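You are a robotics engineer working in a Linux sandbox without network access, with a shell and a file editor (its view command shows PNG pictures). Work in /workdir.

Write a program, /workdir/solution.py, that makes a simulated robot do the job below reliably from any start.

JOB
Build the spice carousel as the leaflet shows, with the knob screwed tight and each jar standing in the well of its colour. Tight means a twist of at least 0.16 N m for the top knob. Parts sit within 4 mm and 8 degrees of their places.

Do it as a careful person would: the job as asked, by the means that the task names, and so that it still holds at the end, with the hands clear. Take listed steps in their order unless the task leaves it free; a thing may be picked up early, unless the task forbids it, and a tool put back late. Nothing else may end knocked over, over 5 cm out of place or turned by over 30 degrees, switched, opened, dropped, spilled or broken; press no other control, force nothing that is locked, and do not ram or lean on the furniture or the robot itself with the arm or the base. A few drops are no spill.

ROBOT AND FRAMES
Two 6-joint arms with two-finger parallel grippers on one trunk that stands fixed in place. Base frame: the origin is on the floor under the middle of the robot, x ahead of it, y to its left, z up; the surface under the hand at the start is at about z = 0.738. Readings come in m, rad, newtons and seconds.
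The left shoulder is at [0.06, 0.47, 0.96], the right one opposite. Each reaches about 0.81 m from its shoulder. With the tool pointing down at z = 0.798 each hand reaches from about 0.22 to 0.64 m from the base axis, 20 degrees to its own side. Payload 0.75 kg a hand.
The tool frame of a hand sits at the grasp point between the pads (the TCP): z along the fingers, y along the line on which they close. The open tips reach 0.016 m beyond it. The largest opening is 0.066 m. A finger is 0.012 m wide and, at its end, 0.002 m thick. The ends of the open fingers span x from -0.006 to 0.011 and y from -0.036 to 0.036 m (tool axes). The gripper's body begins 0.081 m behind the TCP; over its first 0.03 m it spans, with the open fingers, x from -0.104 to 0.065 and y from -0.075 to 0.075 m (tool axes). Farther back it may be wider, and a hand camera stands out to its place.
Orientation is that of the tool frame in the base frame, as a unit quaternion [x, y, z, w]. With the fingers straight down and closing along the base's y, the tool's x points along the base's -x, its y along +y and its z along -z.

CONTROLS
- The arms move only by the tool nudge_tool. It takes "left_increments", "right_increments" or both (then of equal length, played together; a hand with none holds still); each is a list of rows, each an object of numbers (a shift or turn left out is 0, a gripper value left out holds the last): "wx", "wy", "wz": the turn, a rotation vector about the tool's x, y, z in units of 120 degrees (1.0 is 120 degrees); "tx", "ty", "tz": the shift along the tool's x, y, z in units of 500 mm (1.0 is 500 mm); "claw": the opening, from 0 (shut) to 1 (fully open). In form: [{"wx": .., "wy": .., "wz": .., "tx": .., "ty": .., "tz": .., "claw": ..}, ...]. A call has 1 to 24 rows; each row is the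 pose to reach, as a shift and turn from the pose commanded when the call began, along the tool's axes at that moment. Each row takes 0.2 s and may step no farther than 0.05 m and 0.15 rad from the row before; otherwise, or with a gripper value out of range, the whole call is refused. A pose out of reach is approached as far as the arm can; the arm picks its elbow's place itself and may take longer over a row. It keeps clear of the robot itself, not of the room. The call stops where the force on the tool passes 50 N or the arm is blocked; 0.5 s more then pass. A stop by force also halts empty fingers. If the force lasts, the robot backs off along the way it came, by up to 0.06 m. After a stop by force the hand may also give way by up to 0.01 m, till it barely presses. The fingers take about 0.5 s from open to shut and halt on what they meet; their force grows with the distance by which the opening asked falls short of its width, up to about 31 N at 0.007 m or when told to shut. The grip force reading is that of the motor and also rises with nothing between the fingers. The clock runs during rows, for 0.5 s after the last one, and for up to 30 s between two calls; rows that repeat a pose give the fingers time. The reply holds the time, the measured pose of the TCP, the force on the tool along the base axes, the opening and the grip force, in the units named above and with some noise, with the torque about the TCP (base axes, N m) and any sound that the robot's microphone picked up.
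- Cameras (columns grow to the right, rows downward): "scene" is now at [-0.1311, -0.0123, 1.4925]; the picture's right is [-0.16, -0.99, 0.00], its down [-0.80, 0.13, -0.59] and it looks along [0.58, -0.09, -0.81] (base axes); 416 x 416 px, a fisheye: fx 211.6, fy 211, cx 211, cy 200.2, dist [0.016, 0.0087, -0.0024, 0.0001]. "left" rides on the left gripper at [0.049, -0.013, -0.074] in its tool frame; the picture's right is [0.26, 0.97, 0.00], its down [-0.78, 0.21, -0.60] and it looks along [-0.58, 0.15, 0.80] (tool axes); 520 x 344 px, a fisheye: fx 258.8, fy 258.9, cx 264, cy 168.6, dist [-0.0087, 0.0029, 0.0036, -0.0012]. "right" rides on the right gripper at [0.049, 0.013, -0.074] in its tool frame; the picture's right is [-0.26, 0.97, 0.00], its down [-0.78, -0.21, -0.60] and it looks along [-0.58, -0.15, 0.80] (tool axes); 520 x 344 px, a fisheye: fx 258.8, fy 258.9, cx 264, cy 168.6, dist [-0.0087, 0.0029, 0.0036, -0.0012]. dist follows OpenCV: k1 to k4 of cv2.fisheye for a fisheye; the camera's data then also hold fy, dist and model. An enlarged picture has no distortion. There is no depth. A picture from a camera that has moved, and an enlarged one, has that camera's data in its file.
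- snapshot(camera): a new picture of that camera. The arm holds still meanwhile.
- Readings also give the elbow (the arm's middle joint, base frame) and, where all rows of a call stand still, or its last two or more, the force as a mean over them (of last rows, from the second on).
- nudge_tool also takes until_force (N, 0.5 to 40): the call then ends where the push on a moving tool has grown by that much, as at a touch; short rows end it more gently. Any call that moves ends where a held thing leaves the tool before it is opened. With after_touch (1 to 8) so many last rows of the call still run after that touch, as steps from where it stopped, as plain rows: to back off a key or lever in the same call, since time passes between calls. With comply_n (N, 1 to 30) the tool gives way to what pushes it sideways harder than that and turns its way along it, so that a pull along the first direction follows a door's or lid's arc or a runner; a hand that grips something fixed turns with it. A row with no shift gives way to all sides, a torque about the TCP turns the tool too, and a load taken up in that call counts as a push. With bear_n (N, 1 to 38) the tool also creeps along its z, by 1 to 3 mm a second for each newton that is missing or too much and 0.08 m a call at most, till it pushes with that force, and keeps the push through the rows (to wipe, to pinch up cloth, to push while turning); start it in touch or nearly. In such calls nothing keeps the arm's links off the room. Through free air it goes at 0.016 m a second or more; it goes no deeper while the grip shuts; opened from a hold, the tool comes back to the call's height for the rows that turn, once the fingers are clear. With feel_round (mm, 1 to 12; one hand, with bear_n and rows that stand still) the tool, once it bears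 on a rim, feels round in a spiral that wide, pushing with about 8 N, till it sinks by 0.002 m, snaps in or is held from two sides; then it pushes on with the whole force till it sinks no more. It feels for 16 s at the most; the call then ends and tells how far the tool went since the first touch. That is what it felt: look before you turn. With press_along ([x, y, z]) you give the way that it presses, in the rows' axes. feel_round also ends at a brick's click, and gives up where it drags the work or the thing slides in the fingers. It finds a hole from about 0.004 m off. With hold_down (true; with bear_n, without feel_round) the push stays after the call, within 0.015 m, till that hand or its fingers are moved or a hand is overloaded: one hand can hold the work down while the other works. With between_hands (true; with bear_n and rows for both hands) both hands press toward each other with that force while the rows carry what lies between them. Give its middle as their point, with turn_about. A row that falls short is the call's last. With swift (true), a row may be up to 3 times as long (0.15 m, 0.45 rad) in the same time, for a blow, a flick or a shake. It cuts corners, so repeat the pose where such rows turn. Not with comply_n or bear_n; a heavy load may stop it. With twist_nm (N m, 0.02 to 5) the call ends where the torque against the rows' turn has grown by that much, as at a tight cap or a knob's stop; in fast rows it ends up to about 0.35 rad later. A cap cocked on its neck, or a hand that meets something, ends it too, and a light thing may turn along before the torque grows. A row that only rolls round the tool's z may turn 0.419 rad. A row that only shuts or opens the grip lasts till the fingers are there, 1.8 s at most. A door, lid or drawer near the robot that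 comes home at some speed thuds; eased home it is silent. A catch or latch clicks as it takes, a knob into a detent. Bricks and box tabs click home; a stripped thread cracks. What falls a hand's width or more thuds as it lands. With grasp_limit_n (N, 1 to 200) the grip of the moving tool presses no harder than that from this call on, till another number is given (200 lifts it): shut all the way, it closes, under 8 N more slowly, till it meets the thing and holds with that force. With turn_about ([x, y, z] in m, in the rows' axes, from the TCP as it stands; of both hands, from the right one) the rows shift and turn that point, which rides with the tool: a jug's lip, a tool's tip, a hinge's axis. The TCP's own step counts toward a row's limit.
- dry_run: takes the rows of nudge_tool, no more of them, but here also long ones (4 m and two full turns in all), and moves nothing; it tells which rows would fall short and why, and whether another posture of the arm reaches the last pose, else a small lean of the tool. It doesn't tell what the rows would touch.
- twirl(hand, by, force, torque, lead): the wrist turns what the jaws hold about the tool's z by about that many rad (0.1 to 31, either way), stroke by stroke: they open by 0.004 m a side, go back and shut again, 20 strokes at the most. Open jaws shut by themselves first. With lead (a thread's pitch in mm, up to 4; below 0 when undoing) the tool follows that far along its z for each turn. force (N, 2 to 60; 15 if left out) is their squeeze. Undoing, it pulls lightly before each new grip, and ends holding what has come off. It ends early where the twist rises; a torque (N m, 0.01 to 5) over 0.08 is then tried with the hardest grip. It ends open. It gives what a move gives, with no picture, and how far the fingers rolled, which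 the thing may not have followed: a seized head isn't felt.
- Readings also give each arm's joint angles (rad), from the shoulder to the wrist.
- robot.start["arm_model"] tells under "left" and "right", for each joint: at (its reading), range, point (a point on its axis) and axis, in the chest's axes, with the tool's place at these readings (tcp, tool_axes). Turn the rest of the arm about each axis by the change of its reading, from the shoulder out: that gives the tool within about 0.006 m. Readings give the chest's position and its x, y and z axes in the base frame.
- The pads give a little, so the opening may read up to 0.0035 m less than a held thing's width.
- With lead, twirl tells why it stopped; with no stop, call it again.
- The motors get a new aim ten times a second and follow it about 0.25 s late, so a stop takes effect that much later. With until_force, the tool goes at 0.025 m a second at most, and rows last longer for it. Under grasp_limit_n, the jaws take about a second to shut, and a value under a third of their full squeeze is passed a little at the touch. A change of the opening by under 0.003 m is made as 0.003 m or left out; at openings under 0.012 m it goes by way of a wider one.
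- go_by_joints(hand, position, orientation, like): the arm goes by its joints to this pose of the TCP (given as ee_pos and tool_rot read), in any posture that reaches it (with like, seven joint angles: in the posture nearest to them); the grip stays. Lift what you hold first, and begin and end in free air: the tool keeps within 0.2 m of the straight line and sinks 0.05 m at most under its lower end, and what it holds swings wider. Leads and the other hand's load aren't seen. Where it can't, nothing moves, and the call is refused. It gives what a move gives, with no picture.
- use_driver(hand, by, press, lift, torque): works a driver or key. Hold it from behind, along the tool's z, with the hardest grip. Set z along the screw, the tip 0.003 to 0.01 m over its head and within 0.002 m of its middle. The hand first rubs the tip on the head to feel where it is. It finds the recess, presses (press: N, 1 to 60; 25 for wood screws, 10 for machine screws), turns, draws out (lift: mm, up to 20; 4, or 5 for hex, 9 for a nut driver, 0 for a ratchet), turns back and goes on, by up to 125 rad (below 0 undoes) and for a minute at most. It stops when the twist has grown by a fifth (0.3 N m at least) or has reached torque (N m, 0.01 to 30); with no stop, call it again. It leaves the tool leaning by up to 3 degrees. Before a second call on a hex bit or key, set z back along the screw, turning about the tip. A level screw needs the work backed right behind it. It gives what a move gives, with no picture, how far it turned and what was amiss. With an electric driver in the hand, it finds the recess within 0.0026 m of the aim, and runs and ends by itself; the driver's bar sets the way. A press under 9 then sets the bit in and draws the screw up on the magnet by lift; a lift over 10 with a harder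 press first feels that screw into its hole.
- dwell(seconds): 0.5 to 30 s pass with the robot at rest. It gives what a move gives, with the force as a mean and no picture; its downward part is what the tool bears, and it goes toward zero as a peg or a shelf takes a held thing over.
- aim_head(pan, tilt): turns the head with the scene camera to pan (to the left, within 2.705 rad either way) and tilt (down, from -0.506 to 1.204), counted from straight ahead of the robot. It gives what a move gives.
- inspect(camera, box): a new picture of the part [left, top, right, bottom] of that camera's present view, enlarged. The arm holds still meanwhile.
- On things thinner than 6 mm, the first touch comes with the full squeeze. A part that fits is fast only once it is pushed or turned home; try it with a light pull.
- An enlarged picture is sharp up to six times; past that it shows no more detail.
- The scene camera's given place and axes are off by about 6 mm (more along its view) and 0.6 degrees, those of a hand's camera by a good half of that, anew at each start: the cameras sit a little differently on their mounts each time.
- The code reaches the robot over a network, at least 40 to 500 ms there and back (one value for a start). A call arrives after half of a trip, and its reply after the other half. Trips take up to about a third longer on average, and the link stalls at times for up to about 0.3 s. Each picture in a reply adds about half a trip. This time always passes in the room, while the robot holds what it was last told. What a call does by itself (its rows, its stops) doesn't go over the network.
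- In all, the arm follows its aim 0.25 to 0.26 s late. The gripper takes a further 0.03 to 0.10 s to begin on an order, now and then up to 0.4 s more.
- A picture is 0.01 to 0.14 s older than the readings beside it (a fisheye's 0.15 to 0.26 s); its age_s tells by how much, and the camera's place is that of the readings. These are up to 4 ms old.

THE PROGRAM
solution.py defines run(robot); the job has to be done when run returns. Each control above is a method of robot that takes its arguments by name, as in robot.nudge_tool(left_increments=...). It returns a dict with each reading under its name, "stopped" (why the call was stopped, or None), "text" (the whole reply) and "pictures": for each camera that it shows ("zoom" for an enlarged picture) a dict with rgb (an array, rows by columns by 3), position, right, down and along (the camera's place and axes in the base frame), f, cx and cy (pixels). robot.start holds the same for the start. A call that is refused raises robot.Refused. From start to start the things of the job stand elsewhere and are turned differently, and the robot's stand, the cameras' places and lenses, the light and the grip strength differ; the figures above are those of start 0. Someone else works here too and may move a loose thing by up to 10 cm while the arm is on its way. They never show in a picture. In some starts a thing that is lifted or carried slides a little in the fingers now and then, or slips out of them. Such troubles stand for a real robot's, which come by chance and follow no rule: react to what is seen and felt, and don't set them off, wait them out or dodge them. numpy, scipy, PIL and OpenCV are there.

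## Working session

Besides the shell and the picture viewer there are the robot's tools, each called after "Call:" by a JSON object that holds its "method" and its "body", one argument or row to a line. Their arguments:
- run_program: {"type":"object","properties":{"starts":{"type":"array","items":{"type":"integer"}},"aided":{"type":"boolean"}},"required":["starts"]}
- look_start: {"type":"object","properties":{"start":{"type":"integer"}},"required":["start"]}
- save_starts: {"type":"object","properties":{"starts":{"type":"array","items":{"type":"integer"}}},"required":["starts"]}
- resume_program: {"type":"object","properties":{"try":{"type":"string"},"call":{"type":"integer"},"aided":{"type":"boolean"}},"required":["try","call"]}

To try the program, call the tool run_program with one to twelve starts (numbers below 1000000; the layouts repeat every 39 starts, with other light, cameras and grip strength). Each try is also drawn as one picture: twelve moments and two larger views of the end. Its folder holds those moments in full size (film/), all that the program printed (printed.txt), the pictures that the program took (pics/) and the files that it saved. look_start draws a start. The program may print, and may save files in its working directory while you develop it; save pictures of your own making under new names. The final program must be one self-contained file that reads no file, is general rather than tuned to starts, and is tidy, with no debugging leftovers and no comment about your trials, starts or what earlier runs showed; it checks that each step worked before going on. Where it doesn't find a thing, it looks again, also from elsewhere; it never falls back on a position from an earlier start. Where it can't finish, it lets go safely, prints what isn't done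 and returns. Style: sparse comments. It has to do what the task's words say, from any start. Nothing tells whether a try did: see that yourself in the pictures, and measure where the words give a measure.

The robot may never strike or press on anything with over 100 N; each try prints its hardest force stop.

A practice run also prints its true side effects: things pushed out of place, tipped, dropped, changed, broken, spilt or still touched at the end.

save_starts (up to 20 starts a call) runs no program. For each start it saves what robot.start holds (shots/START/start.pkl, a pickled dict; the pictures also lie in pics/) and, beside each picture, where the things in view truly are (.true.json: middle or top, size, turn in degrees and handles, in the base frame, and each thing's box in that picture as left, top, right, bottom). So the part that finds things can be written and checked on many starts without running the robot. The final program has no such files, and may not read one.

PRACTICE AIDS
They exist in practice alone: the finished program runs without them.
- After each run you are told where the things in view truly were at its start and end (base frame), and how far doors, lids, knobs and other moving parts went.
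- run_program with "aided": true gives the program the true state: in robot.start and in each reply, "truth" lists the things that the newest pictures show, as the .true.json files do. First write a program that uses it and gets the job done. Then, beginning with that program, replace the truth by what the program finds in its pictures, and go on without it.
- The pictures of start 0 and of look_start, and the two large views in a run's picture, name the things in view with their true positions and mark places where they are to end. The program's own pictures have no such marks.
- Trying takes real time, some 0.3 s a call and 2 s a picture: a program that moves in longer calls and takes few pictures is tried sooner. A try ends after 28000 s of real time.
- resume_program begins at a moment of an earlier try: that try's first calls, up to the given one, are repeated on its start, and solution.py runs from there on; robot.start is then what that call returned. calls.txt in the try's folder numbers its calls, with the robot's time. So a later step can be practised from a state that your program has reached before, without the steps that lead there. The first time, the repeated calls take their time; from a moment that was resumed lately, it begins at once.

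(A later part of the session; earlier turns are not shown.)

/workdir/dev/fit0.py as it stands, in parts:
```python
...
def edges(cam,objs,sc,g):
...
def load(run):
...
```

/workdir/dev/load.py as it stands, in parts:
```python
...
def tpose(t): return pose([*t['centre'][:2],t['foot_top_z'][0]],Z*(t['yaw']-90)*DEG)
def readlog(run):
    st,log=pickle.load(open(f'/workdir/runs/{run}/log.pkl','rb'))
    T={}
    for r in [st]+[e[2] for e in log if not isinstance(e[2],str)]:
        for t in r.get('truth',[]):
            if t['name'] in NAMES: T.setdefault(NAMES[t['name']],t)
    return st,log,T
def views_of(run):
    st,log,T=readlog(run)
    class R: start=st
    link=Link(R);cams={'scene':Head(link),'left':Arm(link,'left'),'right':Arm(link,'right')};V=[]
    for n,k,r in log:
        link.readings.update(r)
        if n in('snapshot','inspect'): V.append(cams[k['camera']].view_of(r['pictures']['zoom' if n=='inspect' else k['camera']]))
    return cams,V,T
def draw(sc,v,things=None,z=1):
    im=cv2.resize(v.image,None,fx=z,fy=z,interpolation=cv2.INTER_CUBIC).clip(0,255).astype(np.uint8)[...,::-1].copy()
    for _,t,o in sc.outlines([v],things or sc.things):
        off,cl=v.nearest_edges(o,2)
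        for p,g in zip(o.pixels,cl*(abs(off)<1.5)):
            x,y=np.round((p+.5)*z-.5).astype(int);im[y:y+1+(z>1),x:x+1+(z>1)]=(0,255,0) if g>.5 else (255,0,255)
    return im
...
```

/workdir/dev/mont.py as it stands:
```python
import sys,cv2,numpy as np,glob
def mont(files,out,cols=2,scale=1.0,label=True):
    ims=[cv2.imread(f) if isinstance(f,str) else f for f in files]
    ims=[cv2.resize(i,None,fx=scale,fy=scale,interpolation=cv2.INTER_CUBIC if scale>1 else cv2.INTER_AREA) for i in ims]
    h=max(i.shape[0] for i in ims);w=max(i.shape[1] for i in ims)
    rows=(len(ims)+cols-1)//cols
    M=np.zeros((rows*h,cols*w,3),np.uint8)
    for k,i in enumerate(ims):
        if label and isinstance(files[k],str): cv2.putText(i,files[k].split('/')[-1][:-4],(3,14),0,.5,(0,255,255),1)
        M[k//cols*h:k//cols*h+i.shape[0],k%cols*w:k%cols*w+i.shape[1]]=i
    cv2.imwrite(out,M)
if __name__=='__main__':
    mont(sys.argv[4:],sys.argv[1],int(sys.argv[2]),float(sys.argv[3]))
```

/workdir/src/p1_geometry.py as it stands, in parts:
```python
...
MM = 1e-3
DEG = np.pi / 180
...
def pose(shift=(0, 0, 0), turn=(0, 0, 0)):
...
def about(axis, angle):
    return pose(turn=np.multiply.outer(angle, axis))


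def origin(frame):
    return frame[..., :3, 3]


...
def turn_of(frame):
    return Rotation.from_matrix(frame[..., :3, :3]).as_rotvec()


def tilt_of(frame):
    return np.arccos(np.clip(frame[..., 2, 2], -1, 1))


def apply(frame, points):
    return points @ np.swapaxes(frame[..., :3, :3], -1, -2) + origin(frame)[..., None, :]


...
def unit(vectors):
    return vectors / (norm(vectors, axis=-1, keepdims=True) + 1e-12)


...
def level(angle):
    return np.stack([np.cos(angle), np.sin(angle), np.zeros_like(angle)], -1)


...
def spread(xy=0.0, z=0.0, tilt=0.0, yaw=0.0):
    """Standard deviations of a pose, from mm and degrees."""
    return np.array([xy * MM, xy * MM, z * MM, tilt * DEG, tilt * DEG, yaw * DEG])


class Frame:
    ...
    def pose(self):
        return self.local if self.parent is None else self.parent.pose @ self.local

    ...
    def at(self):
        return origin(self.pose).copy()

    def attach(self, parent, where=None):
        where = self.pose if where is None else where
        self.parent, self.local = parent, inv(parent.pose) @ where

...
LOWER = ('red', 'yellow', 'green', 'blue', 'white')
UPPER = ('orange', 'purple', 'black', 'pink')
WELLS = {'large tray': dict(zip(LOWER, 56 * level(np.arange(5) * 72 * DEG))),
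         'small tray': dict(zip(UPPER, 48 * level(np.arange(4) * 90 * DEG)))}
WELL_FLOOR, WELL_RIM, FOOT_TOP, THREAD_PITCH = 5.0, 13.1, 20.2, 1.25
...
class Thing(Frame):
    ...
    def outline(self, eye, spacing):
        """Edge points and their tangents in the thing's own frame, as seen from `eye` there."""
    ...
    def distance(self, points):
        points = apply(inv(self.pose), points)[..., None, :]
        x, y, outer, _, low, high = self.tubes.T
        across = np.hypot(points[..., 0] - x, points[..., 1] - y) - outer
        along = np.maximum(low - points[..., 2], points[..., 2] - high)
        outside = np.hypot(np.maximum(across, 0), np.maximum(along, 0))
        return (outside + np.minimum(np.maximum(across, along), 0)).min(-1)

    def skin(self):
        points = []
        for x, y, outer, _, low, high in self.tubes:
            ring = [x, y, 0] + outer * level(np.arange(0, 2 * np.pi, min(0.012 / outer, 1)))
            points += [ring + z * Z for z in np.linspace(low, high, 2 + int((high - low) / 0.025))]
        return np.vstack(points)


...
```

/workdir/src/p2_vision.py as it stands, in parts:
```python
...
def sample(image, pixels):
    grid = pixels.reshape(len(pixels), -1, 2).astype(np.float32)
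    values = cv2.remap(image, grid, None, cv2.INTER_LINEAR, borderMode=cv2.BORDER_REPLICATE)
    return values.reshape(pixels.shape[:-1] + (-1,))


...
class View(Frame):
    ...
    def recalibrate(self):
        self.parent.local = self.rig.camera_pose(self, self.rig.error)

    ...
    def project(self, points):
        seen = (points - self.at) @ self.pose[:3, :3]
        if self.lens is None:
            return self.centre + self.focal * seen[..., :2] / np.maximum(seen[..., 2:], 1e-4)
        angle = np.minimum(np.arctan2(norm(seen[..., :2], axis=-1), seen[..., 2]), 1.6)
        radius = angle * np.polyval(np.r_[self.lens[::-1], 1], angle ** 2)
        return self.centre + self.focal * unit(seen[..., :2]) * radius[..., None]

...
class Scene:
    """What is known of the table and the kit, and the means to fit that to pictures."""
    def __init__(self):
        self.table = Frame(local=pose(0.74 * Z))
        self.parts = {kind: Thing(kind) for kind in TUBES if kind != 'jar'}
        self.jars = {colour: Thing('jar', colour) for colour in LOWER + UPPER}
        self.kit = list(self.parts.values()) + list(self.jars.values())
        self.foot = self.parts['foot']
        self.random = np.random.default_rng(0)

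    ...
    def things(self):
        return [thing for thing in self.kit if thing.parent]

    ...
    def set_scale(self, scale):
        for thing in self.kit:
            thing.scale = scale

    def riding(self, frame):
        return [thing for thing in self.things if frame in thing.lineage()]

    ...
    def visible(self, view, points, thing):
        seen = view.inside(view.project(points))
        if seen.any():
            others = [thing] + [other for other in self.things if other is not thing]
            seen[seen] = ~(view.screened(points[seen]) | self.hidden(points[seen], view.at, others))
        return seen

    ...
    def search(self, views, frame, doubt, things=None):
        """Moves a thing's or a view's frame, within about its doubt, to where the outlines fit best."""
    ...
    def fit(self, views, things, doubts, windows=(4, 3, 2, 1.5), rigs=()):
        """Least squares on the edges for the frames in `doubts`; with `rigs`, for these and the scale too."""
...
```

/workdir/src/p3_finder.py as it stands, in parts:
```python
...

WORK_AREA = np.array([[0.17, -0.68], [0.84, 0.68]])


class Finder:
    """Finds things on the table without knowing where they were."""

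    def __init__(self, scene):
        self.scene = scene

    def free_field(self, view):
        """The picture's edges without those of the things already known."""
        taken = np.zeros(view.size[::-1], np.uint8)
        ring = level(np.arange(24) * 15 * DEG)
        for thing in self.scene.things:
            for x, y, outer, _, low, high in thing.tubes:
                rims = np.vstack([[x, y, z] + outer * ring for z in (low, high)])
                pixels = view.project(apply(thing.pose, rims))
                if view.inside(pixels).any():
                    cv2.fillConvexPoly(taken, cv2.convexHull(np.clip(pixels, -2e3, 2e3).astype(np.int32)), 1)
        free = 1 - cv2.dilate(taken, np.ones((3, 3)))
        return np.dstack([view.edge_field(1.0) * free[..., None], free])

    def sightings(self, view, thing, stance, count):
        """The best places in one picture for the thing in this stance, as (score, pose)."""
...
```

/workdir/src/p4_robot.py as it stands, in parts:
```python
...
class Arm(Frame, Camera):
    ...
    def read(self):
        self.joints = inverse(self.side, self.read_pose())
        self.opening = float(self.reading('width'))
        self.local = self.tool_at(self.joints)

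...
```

View /workdir/dev/m.png

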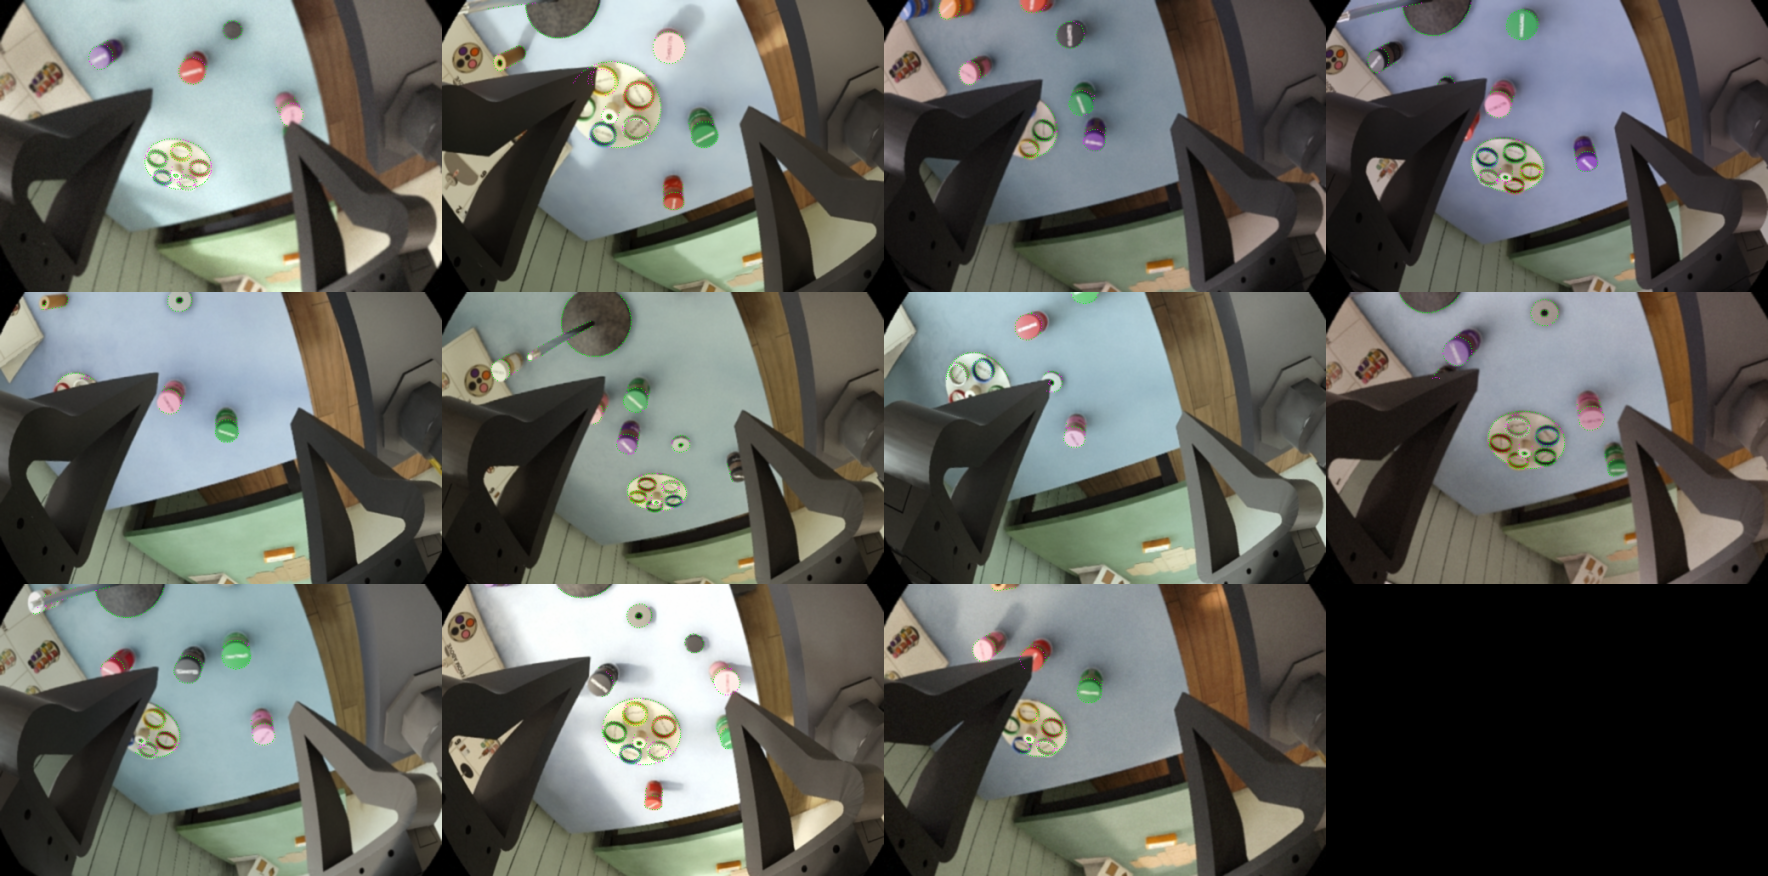

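```bash
cd /workdir/dev && cat > t8.py <<'E'
exec(open('/workdir/dev/load.py').read())
runs=[os.path.basename(r) for r in sorted(glob.glob('../runs/01[01]_*'))]
rows=[];F=[]
ring=level(np.arange(24)*15*DEG)
def col(sc,views,t,pts):
    P=apply(t.pose,pts*sc.mm);o=[]
    for v in views:
        s=sc.visible(v,P,t)
        if s.any():o.append(sample(v.image,v.project(P[s])))
    return np.median(np.vstack(o),0)
for run in runs:
    cams,V,T=views_of(run);sc=Scene();sc.set_scale(T['foot']['size'][2]/.2179);sc.table.local=pose(Z*T['foot']['foot_top_z'][0])
    for t in sc.kit:t.attach(sc.table,tpose(T[t.name]))
    tiles=V[1:9]
    sc.search([tiles[6]],tiles[6],spread(6,10,.7,.7),sc.things);cams['scene'].error=np.r_[origin(tiles[6].local),turn_of(tiles[6].local)];tiles[6].local=np.eye(4)
    for v in tiles:v.recalibrate()
    sc.fit(tiles,sc.things,{t:spread(.5,0,0,1) for t in sc.things},(8,5,3,2),[cams['scene']])
    r=[col(sc,tiles,j,np.vstack([ring*k+68*Z for k in(13,17)])) for j in sc.jars.values()]
    r+=[col(sc,tiles,j,ring*21+61*Z) for j in sc.jars.values()]
    r+=[col(sc,tiles,sc.parts[k],w+ring*23.5+13.2*Z) for k in WELLS for w in WELLS[k].values()]
    r+=[col(sc,tiles,sc.parts[k],p) for k,p in(('large tray',ring*24+5.2*Z),('small tray',ring*74+5.2*Z),('column',ring*14+40*Z),('knob',ring*9+20*Z),('bearing',ring*13+10*Z),('foot',ring*80))]
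    rows.append(r)
R=np.array(rows);pickle.dump(R,open('col.pkl','wb'))
cv2.imwrite('m.png',cv2.resize(R[...,::-1].astype(np.uint8),None,fx=24,fy=24,interpolation=0))
n=[a+b for a in('top ','side ','ring ') for b in LOWER+UPPER]+'L S col knob bear table'.split()
c=(R-R.mean(2,keepdims=True))/R.max(2,keepdims=True)
for i,k in enumerate(n):
    h=np.degrees(np.arctan2((c[:,i,1]-c[:,i,2])*.866,1.5*c[:,i,0]));s=np.ptp(c[:,i],axis=1)
    print(f'{k:12}',np.median(R[:,i],0).round(),'hue',h.min().round(),np.median(h).round(),h.max().round(),'sat',s.min().round(2),s.max().round(2))
E
python3 t8.py
```

```text
top red      [221. 139. 135.] hue -14.0 0.0 12.0 sat 0.23 0.51
top yellow   [246. 225. 169.] hue 32.0 48.0 58.0 sat 0.1 0.58
top green    [123. 176. 138.] hue 121.0 135.0 148.0 sat 0.17 0.4
top blue     [134. 168. 222.] hue -149.0 -142.0 -138.0 sat 0.33 0.47
top white    [250. 240. 247.] hue -177.0 -58.0 178.0 sat 0.01 0.09
top orange   [240. 187. 159.] hue 2.0 22.0 33.0 sat 0.16 0.51
top purple   [187. 157. 208.] hue -105.0 -93.0 -72.0 sat 0.13 0.38
top black    [139. 133. 140.] hue -159.0 -31.0 159.0 sat 0.02 0.12
top pink     [242. 198. 217.] hue -66.0 -26.0 9.0 sat 0.07 0.27
side red     [153.  50.  56.] hue -7.0 0.0 8.0 sat 0.61 0.79
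side yellow  [184. 154.  66.] hue 39.0 46.0 57.0 sat 0.46 0.78
side green   [ 51. 102.  70.] hue 132.0 140.0 152.0 sat 0.47 0.65
side blue    [ 55.  89. 144.] hue -145.0 -140.0 -135.0 sat 0.51 0.67
side white   [188. 184. 177.] hue -112.0 20.0 168.0 sat 0.02 0.16
side orange  [184. 106.  59.] hue 13.0 21.0 26.0 sat 0.58 0.77
side purple  [ 94.  61. 117.] hue -105.0 -89.0 -78.0 sat 0.35 0.6
side black   [52. 55. 58.] hue -170.0 -134.0 -38.0 sat 0.03 0.24
side pink    [172. 119. 139.] hue -52.0 -18.0 -5.0 sat 0.16 0.41
ring red     [158.  58.  50.] hue -2.0 6.0 13.0 sat 0.59 0.78
ring yellow  [179. 140.  50.] hue 40.0 46.0 53.0 sat 0.51 0.8
ring green   [ 64. 108.  63.] hue 111.0 115.0 129.0 sat 0.33 0.5
ring blue    [ 67.  95. 144.] hue -146.0 -137.0 -131.0 sat 0.42 0.63
ring white   [194. 182. 179.] hue -29.0 33.0 104.0 sat 0.03 0.18
ring orange  [187. 102.  52.] hue 17.0 22.0 29.0 sat 0.57 0.8
ring purple  [109.  74. 123.] hue -99.0 -77.0 -59.0 sat 0.28 0.45
ring black   [69. 60. 53.] hue 3.0 25.0 130.0 sat 0.07 0.28
ring pink    [183. 116. 135.] hue -29.0 -9.0 7.0 sat 0.27 0.43
L            [189. 174. 164.] hue -67.0 33.0 95.0 sat 0.04 0.25
S            [224. 210. 201.] hue -110.0 25.0 126.0 sat 0.0 0.17
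col          [143. 105.  69.] hue -12.0 26.0 38.0 sat 0.11 0.67
knob         [120. 112. 115.] hue -159.0 -28.0 151.0 sat 0.02 0.12
bear         [247. 251. 254.] hue -179.0 -85.0 106.0 sat 0.0 0.08
table        [175. 178. 207.] hue -168.0 -139.0 164.0 sat 0.06 0.22
```

View /workdir/dev/m.png

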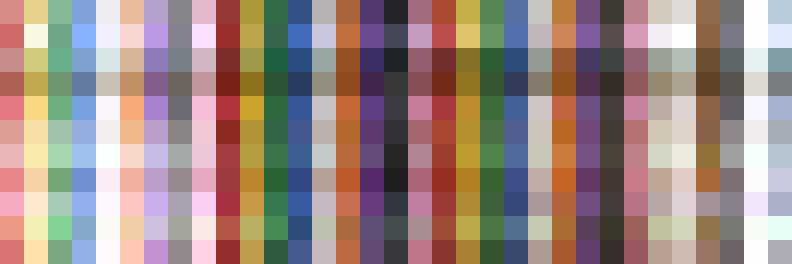

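```bash
cd /workdir && python3 - <<'E'
s=open('src/p3_finder.py').read()
s=s.replace('''WORK_AREA = np.array([[0.17, -0.68], [0.84, 0.68]])
''','''WORK_AREA = np.array([[0.17, -0.68], [0.84, 0.68]])
PAINT = {'red': (155, 54, 53), 'yellow': (182, 147, 58), 'green': (57, 105, 66), 'blue': (60, 92, 144),
         'white': (190, 183, 178), 'orange': (185, 104, 55), 'purple': (100, 67, 120), 'black': (60, 57, 56),
         'pink': (177, 118, 137)}
CIRCLE = level(np.arange(24) * 15 * DEG)
SURE_MATCH = 0.66


def tint(rgb):
    rgb = np.asarray(rgb) + 8.0
    grey = rgb.mean(-1, keepdims=True)
    return np.concatenate([(rgb - grey) / rgb.max(-1, keepdims=True), 0.25 * np.log(grey)], -1)
''').replace('''        ring = level(np.arange(24) * 15 * DEG)
''','').replace('outer * ring for','outer * CIRCLE for')
s=s.rstrip()+'''

    def off_colour(self, views, thing, colour):
        """How far from this colour the visible points of a jar's lid or of a tray's well are."""
        marks = 21 * CIRCLE + 61 * Z if thing.colour else WELLS[thing.kind][colour] + 23.5 * CIRCLE + WELL_RIM * Z
        marks = apply(thing.pose, marks * self.scene.mm)
        seen = [sample(view.image, view.project(marks))[self.scene.visible(view, marks, thing)] for view in views]
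        return norm(tint(np.vstack(seen)) - tint(PAINT[colour]), axis=1)

    def turn_tray(self, views, tray):
        """Finds a tray's turn by the colours of its wells and of the jars in them."""
        views = sorted(views, key=lambda view: -self.scene.outline(view, tray).share)[:1]
        marks = [(tray, colour) for colour in WELLS[tray.kind]]
        marks += [(jar, jar.colour) for jar in self.scene.riding(tray) if jar.colour]

        def misfit(local):
            tray.local = local
            return np.concatenate([[0.5]] + [self.off_colour(views, *mark) for mark in marks]).clip(0, 0.5).mean()

        for span, step in ((180, 8), (6, 2)):
            tray.local = min(tray.local @ about(Z, np.arange(-span, span + 1, step) * DEG), key=misfit)

    def try_place(self, views, thing, place):
        """Fits the thing near this place and tells how well it matches there."""
        scene = self.scene
        thing.attach(Frame(scene.table, pose(origin(place) - scene.table.at)), place)
        scene.fit(views, [thing], {thing.parent: spread(4, yaw=8 * (tilt_of(place) > 0.1))}, (4, 2))
        if thing.kind in WELLS:
            self.turn_tray(views, thing)
            scene.fit(views, [thing], {thing: spread(4, yaw=5)})
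        thing.attach(scene.table)
        match, share = scene.match(views, [thing])
        skin = apply(thing.pose, thing.skin())
        clash = any(other.distance(skin).min() < -5 * MM for other in scene.things if other is not thing)
        return 0.0 if clash else match * min(1, 0.5 + 1.25 * share)

    def find_like(self, views, things, stances):
        """Places as many of these like things as show clearly, and returns them."""
        probe = Thing(things[0].kind)
        probe.scale = things[0].scale
        if probe.kind in WELLS:
            probe.edges[2:] = [''] * len(WELLS[probe.kind])
        seen = [found for view in views for stance in stances for found in self.sightings(view, probe, stance, 9)]
        places = []
        for _, place in sorted(seen, key=lambda found: -found[0]):
            if len(places) < len(things) + 3 and all(norm(origin(place - other)) > 0.012 for other in places):
                places.append(place)
        found = []
        for thing in things:
            tried = [(self.try_place(views, thing, place), k, thing.pose) for k, place in enumerate(places[:4])]
            match, best, place = max(tried, default=(0, 0, None))
            thing.parent = None
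            if match < SURE_MATCH:
                break
            thing.attach(self.scene.table, place)
            found.append(thing)
            del places[best]
        return found

    def find_scale(self, views):
        """Sizes the kit by the foot."""
        def score(scale):
            self.scene.set_scale(scale)
            return max([0] + [found[0] for view in views for found in self.sightings(view, self.scene.foot, np.eye(4), 1)])

        self.scene.set_scale(max(np.arange(0.9, 1.11, 0.02), key=score))

    def find(self, views):
        """Looks for all things whose places are not known, the large ones first."""
        for kind in ('foot', 'large tray', 'small tray', 'jar', 'column', 'knob', 'bearing'):
            missing = [thing for thing in self.scene.kit if thing.kind == kind and not thing.parent]
            found = missing and self.find_like(views, missing, [np.eye(4)])
            if found and kind == 'jar':
                self.sort_jars(views, found, missing)

    def sort_jars(self, views, found, missing):
        costs = [[np.median(np.r_[self.off_colour(views, jar, other.colour), 0.5]) for other in missing] for jar in found]
        places = [jar.pose for jar in found]
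        for jar in found:
            jar.parent = None
        for row, column in zip(*linear_sum_assignment(costs)):
            missing[column].attach(self.scene.table, places[row])


'''
open('src/p3_finder.py','w').write(s)
E
cd dev && cat > t9.py <<'E'
exec(open('/workdir/dev/load.py').read())
runs=[os.path.basename(r) for r in sorted(glob.glob('../runs/01[01]_*'))]
tp=Finder.try_place
def tp2(s,v,t,p):
    m=tp(s,v,t,p);ok=any(n.endswith(t.kind) and norm(T[n]['centre'][:2]-t.at[:2])<.03 for n in T);L.setdefault((t.kind,ok),[]).append(m);return m
Finder.try_place=tp2;L={}
for run in runs:
    cams,V,T=views_of(run);sc=Scene();F=Finder(sc);tiles=V[1:9];t0=time.time()
    F.find_scale([tiles[i] for i in(1,2,5,6)]);t1=time.time();F.find(tiles);t2=time.time()
    d={t.name:t.at-origin(tpose(T[t.name])) for t in sc.things};m=np.median(list(d.values()),0)
    print(run,round(t1-t0,1),round(t2-t1,1),'scale',round(sc.foot.scale,2),round(T['foot']['size'][2]/.2179,2),'missing',[t.name for t in sc.kit if not t.parent],'bad',[k for k in d if norm(d[k]-m)>.015],m*1e3,[round(turn_of(inv(tpose(T[k]))@sc.parts[k].pose)[2]/DEG) for k in WELLS])
for k in sorted(L): print(k,len(L[k]),np.sort(L[k])[[0,len(L[k])//10,len(L[k])//2,-2,-1]])
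E
python3 t9.py
```

```text
010_start1 6.7 7.2 scale 0.92 0.93 missing ['small tray'] bad [] [  4.58 -12.61  -4.  ] [1, -5]
011_start51 6.6 7.4 scale 1.04 1.07 missing [] bad ['bearing'] [-11.87  -5.14   4.  ] [-1, 0]
011_start52 6.6 7.2 scale 0.94 0.93 missing [] bad ['bearing'] [16.44 -1.09 -1.  ] [0, 0]
011_start53 6.4 7.4 scale 1.02 1.0 missing ['black jar'] bad ['bearing'] [ 6.95 -6.7  -6.  ] [-1, 0]
011_start55 6.5 7.2 scale 0.94 0.93 missing [] bad [] [-9.71 -3.18 -3.  ] [-1, 0]
011_start57 6.4 7.1 scale 0.92 0.92 missing [] bad ['bearing'] [ 14.22  -0.25 -10.  ] [0, -1]
011_start59 6.3 6.8 scale 0.96 0.95 missing ['foot', 'large tray'] bad ['bearing', 'green jar', 'white jar', 'black jar'] [-15.14   2.58   6.  ] [68, 0]
011_start62 6.3 7.2 scale 1.02 1.04 missing [] bad [] [ 5.89 -9.78 -1.  ] [0, 0]
011_start66 6.5 7.1 scale 1.0 1.02 missing [] bad ['bearing'] [-8.78  1.16  4.  ] [-1, -1]
011_start70 6.5 7.2 scale 0.98 0.97 missing [] bad ['bearing'] [-13.33  -2.43   0.  ] [0, 1]
011_start75 6.3 7.0 scale 0.92 0.93 missing [] bad ['bearing'] [-4.68 13.16  2.  ] [1, 0]
('bearing', False) 33 [0.   0.54 0.76 0.85 0.85]
('bearing', True) 11 [0.61 0.7  0.76 0.88 0.9 ]
('column', False) 33 [0.   0.   0.   0.65 0.73]
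('column', True) 11 [0.89 0.89 0.97 1.   1.  ]
('foot', False) 31 [0.22 0.24 0.36 0.46 0.5 ]
('foot', True) 13 [0.4  0.52 0.84 0.95 0.96]
('jar', False) 82 [0.   0.53 0.66 0.77 0.77]
('jar', True) 314 [0.   0.79 0.91 0.98 0.98]
('knob', False) 33 [0.   0.   0.   0.63 0.67]
('knob', True) 11 [0.7  0.73 0.91 0.94 0.95]
('large tray', False) 32 [0.09 0.15 0.25 0.33 0.38]
('large tray', True) 12 [0.29 0.63 0.8  0.83 0.85]
('small tray', False) 33 [0.   0.   0.23 0.49 0.5 ]
('small tray', True) 11 [0.64 0.67 0.81 0.84 0.85]
```

```bash
cd /workdir/dev && cat > t10.py <<'E'
exec(open('/workdir/dev/load.py').read())
ims=[]
for run,ks in(('011_start59',(5,6)),('011_start53',(5,6)),('011_start51',(1,6)),('010_start1',(2,)),('011_start57',(5,))):
    cams,V,T=views_of(run);sc=Scene();F=Finder(sc);tiles=V[1:9]
    sc.set_scale(T['foot']['size'][2]/.2179);F.find(tiles);print(run,sc.parts['bearing'].at)
    ims+=[draw(sc,tiles[k]) for k in ks]
mont(ims,'m.png',4,1)
E
python3 t10.py
```

```text
011_start59 [ 0.49 -0.25  0.74]
011_start53 [0.39 0.17 0.74]
011_start51 [ 0.34 -0.26  0.74]
010_start1 [ 0.57 -0.14  0.74]
011_start57 [ 0.44 -0.23  0.74]
```

View /workdir/dev/m.png

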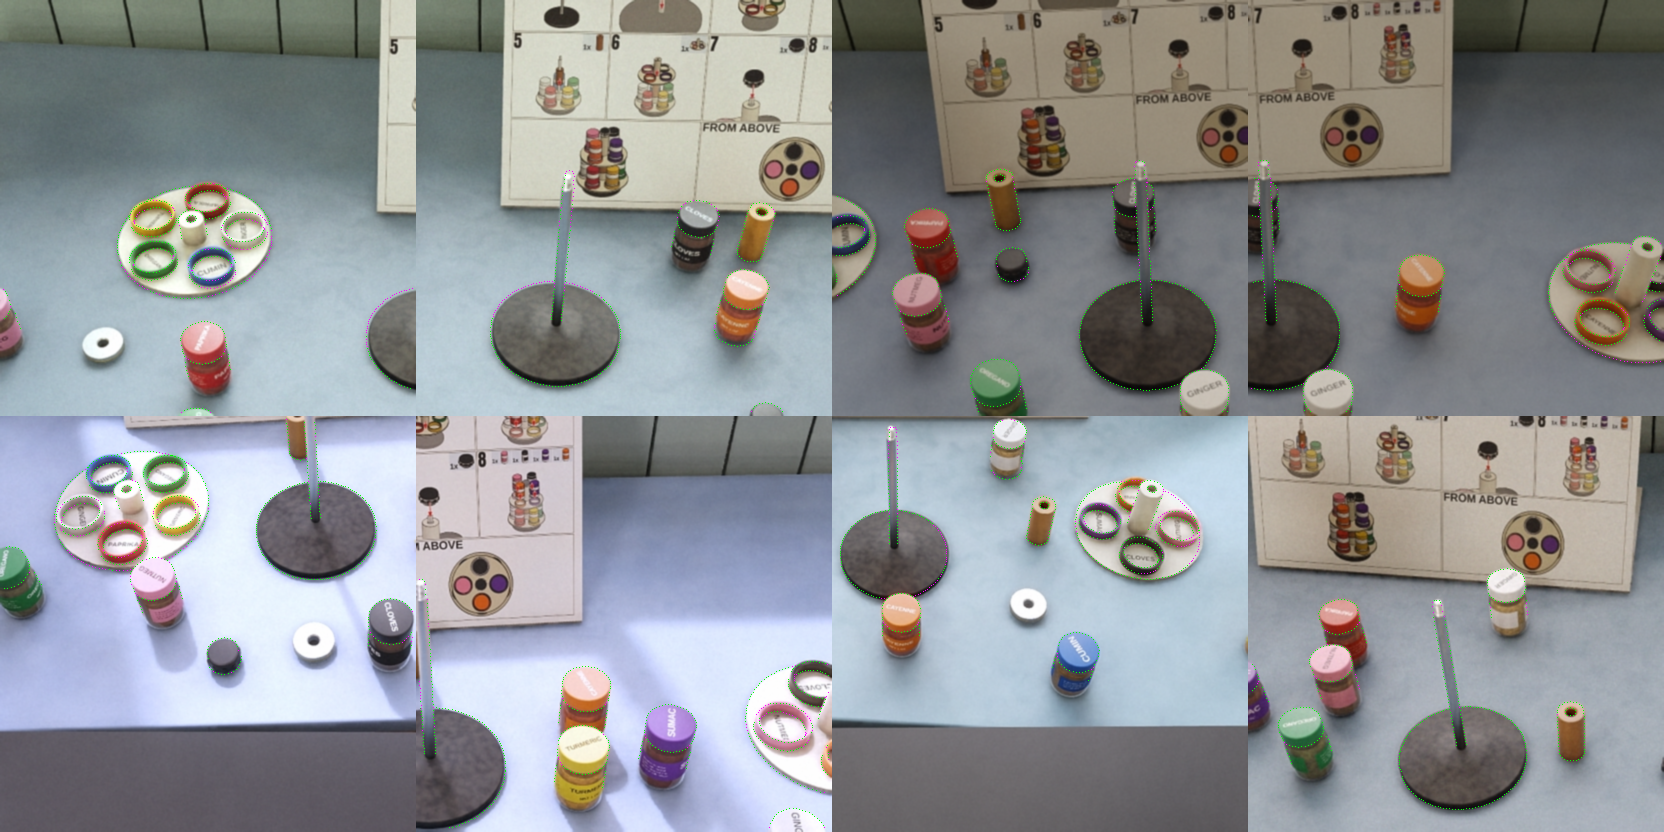

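```bash
cd /workdir && python3 - <<'E'
s=open('src/p1_geometry.py').read()
s=s.replace('''    def skin(self):
        points = []
        for x, y, outer, _, low, high in self.tubes:
            ring = [x, y, 0] + outer * level(np.arange(0, 2 * np.pi, min(0.012 / outer, 1)))
            points += [ring + z * Z for z in np.linspace(low, high, 2 + int((high - low) / 0.025))]
        return np.vstack(points)
''','''    def pieces(self):
        """Points on each convex piece, in the thing's own frame."""
        for x, y, outer, _, low, high in self.tubes:
            ring = [x, y, 0] + outer * level(np.arange(0, 2 * np.pi, min(0.012 / outer, 0.53)))
            yield np.vstack([ring + z * Z for z in np.linspace(low, high, 2 + int((high - low) / 0.025))])

    def skin(self):
        return np.vstack(list(self.pieces()))


class Leaflet(Thing):
    """The A3 sheet that leans on its stand; its origin is the middle of the lower edge."""
    height, radius, bulk = 0.265, 0.21, 0.3
    corners = np.array([[0, -210, 4], [0, 210, 4], [140, 210, 265], [140, -210, 265]]) * MM

    def __init__(self):
        Frame.__init__(self)
        self.kind = self.name = 'leaflet'
        self.colour = None

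    def outline(self, eye, spacing):
        sides = np.roll(self.corners, -1, 0) - self.corners
        shares = np.linspace(0.02, 0.98, 35)[:, None, None]
        return np.vstack(self.corners + shares * sides), np.tile(unit(sides), (len(shares), 1))

    def hides(self, points, eye):
        return np.zeros(len(points), bool)

    def distance(self, points):
        points = apply(inv(self.pose), points)
        facing = unit(np.cross(self.corners[2] - self.corners[1], Y))
        return np.max([points @ facing, abs(points[..., 1]) - self.radius, points[..., 2] - self.height], 0) - 0.008

    def pieces(self):
        yield self.outline(None, None)[0]
''')
open('src/p1_geometry.py','w').write(s)
s=open('src/p2_vision.py').read()
s=s.replace("self.foot = self.parts['foot']\n","self.foot, self.leaflet = self.parts['foot'], Leaflet()\n").replace("for thing in self.kit if thing.parent]","for thing in self.kit + [self.leaflet] if thing.parent]")
open('src/p2_vision.py','w').write(s)
s=open('src/p3_finder.py').read()
s=s.replace('''            for x, y, outer, _, low, high in thing.tubes:
                rims = np.vstack([[x, y, z] + outer * CIRCLE for z in (low, high)])
                pixels = view.project(apply(thing.pose, rims))
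''','''            for piece in thing.pieces():
                pixels = view.project(apply(thing.pose, piece))
''').replace("skin = apply(thing.pose, thing.skin())","skin = np.vstack([apply(thing.pose, thing.skin()), thing.middle])").replace("< -5 * MM for other","< -4 * MM for other")
open('src/p3_finder.py','w').write(s)
E
cd dev && cat > t11.py <<'E'
exec(open('/workdir/dev/load.py').read())
runs=[os.path.basename(r) for r in sorted(glob.glob('../runs/01[01]_*'))]
ims=[];S=[]
for run in runs[:8]:
    cams,V,T=views_of(run);sc=Scene();sc.set_scale(T['foot']['size'][2]/.2179);sc.table.local=pose(Z*T['foot']['foot_top_z'][0])
    st,log,_=readlog(run);L=[t for e in log for t in e[2].get('truth',[]) if t['name']=='leaflet'][0];print(L)
    for t in sc.kit:t.attach(sc.table,tpose(T[t.name]))
    tiles=V[1:9]
    sc.search([tiles[6]],tiles[6],spread(6,10,.7,.7),sc.things);cams['scene'].error=np.r_[origin(tiles[6].local),turn_of(tiles[6].local)];tiles[6].local=np.eye(4)
    for v in tiles:v.recalibrate()
    sc.fit(V[:9],sc.things,{t:spread(.5,0,0,1) for t in sc.things},(8,5,3,2),[cams['scene']])
    for v in V[9:]:
        sc.search([v],v,spread(12,12,4,4),sc.things);sc.fit([v],sc.things,{v:spread(20,20,5,5)},(6,4,3,2,1.5))
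    P=tpose(L)@about(Z,np.pi);S.append((sc,V,P))
for dx,top in((125,265),(140,265),(155,265),(140,258),(140,272)):
    Leaflet.corners[2:,0]=dx*MM;Leaflet.corners[2:,2]=top*MM;o=[]
    for sc,V,P in S:
        sc.leaflet.attach(sc.table,P@pose(-.09*X));sc.fit(V,[sc.leaflet],{sc.leaflet:spread(10,0,0,2)},(10,6,4,2));o.append((sc.match(V,[sc.leaflet])[0],*origin(inv(P)@sc.leaflet.pose)[:2]*1e3))
    print(dx,top,np.array(o).T.ravel())
    if (dx,top)==(140,265): ims=[draw(sc,V[k],[sc.leaflet]) for k in(0,6,14)]
mont(ims,'m.png',3,1)
E
python3 t11.py
```

```text
{'name': 'leaflet', 'centre': [0.746, -0.028, 0.877], 'size': [0.42, 0.193, 0.265], 'yaw': -91.0, 'tilt': 0, 'foot_top_z': [0.744, 1.01]}
{'name': 'leaflet', 'centre': [0.766, 0.112, 0.869], 'size': [0.42, 0.193, 0.265], 'yaw': -86.0, 'tilt': 0, 'foot_top_z': [0.736, 1.002]}
{'name': 'leaflet', 'centre': [0.796, -0.1, 0.874], 'size': [0.42, 0.193, 0.265], 'yaw': -92.0, 'tilt': 0, 'foot_top_z': [0.741, 1.007]}
{'name': 'leaflet', 'centre': [0.798, 0.073, 0.879], 'size': [0.42, 0.193, 0.265], 'yaw': -85.0, 'tilt': 0, 'foot_top_z': [0.746, 1.012]}
{'name': 'leaflet', 'centre': [0.741, -0.224, 0.876], 'size': [0.42, 0.193, 0.265], 'yaw': -94.0, 'tilt': 0, 'foot_top_z': [0.743, 1.008]}
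{'name': 'leaflet', 'centre': [0.82, 0.174, 0.882], 'size': [0.42, 0.193, 0.265], 'yaw': -95.0, 'tilt': 0, 'foot_top_z': [0.75, 1.015]}
{'name': 'leaflet', 'centre': [0.774, -0.23, 0.867], 'size': [0.42, 0.193, 0.265], 'yaw': -92.0, 'tilt': 0, 'foot_top_z': [0.734, 1.0]}
{'name': 'leaflet', 'centre': [0.788, -0.001, 0.874], 'size': [0.42, 0.193, 0.265], 'yaw': -86.0, 'tilt': 0, 'foot_top_z': [0.741, 1.007]}
125 265 [  0.79   0.74   0.8    0.76   0.81   0.84   0.8    0.8  -95.   -95.44 -94.94 -95.47 -95.92 -95.15 -95.84 -95.85   1.36   0.19  -1.21   0.16  -0.07   0.21  -0.68   1.24]
140 265 [  0.9    0.91   0.94   0.93   0.91   0.91   0.92   0.93 -94.98 -95.48 -94.92 -95.58 -95.94 -95.26 -95.88 -95.83   0.47  -0.    -1.06   0.16   0.03   0.62  -0.71   0.87]
155 265 [  0.96   0.92   0.98   0.94   0.98   0.92   0.97   0.98 -95.32 -95.73 -95.49 -96.19 -96.23 -95.62 -96.48 -96.41   0.25   0.24  -1.05   0.05  -0.26   1.07  -0.94   0.9 ]
140 258 [  0.89   0.89   0.93   0.9    0.94   0.89   0.92   0.92 -95.04 -95.57 -95.04 -95.72 -95.97 -95.4  -95.99 -95.92   0.38   0.01  -1.04   0.23   0.03   0.74  -0.71   0.81]
140 272 [  0.92   0.89   0.95   0.95   0.9    0.93   0.9    0.94 -94.95 -95.43 -94.88 -95.46 -95.91 -95.17 -95.8  -95.77   0.66   0.03  -1.07   0.13   0.     0.53  -0.68   0.95]
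```

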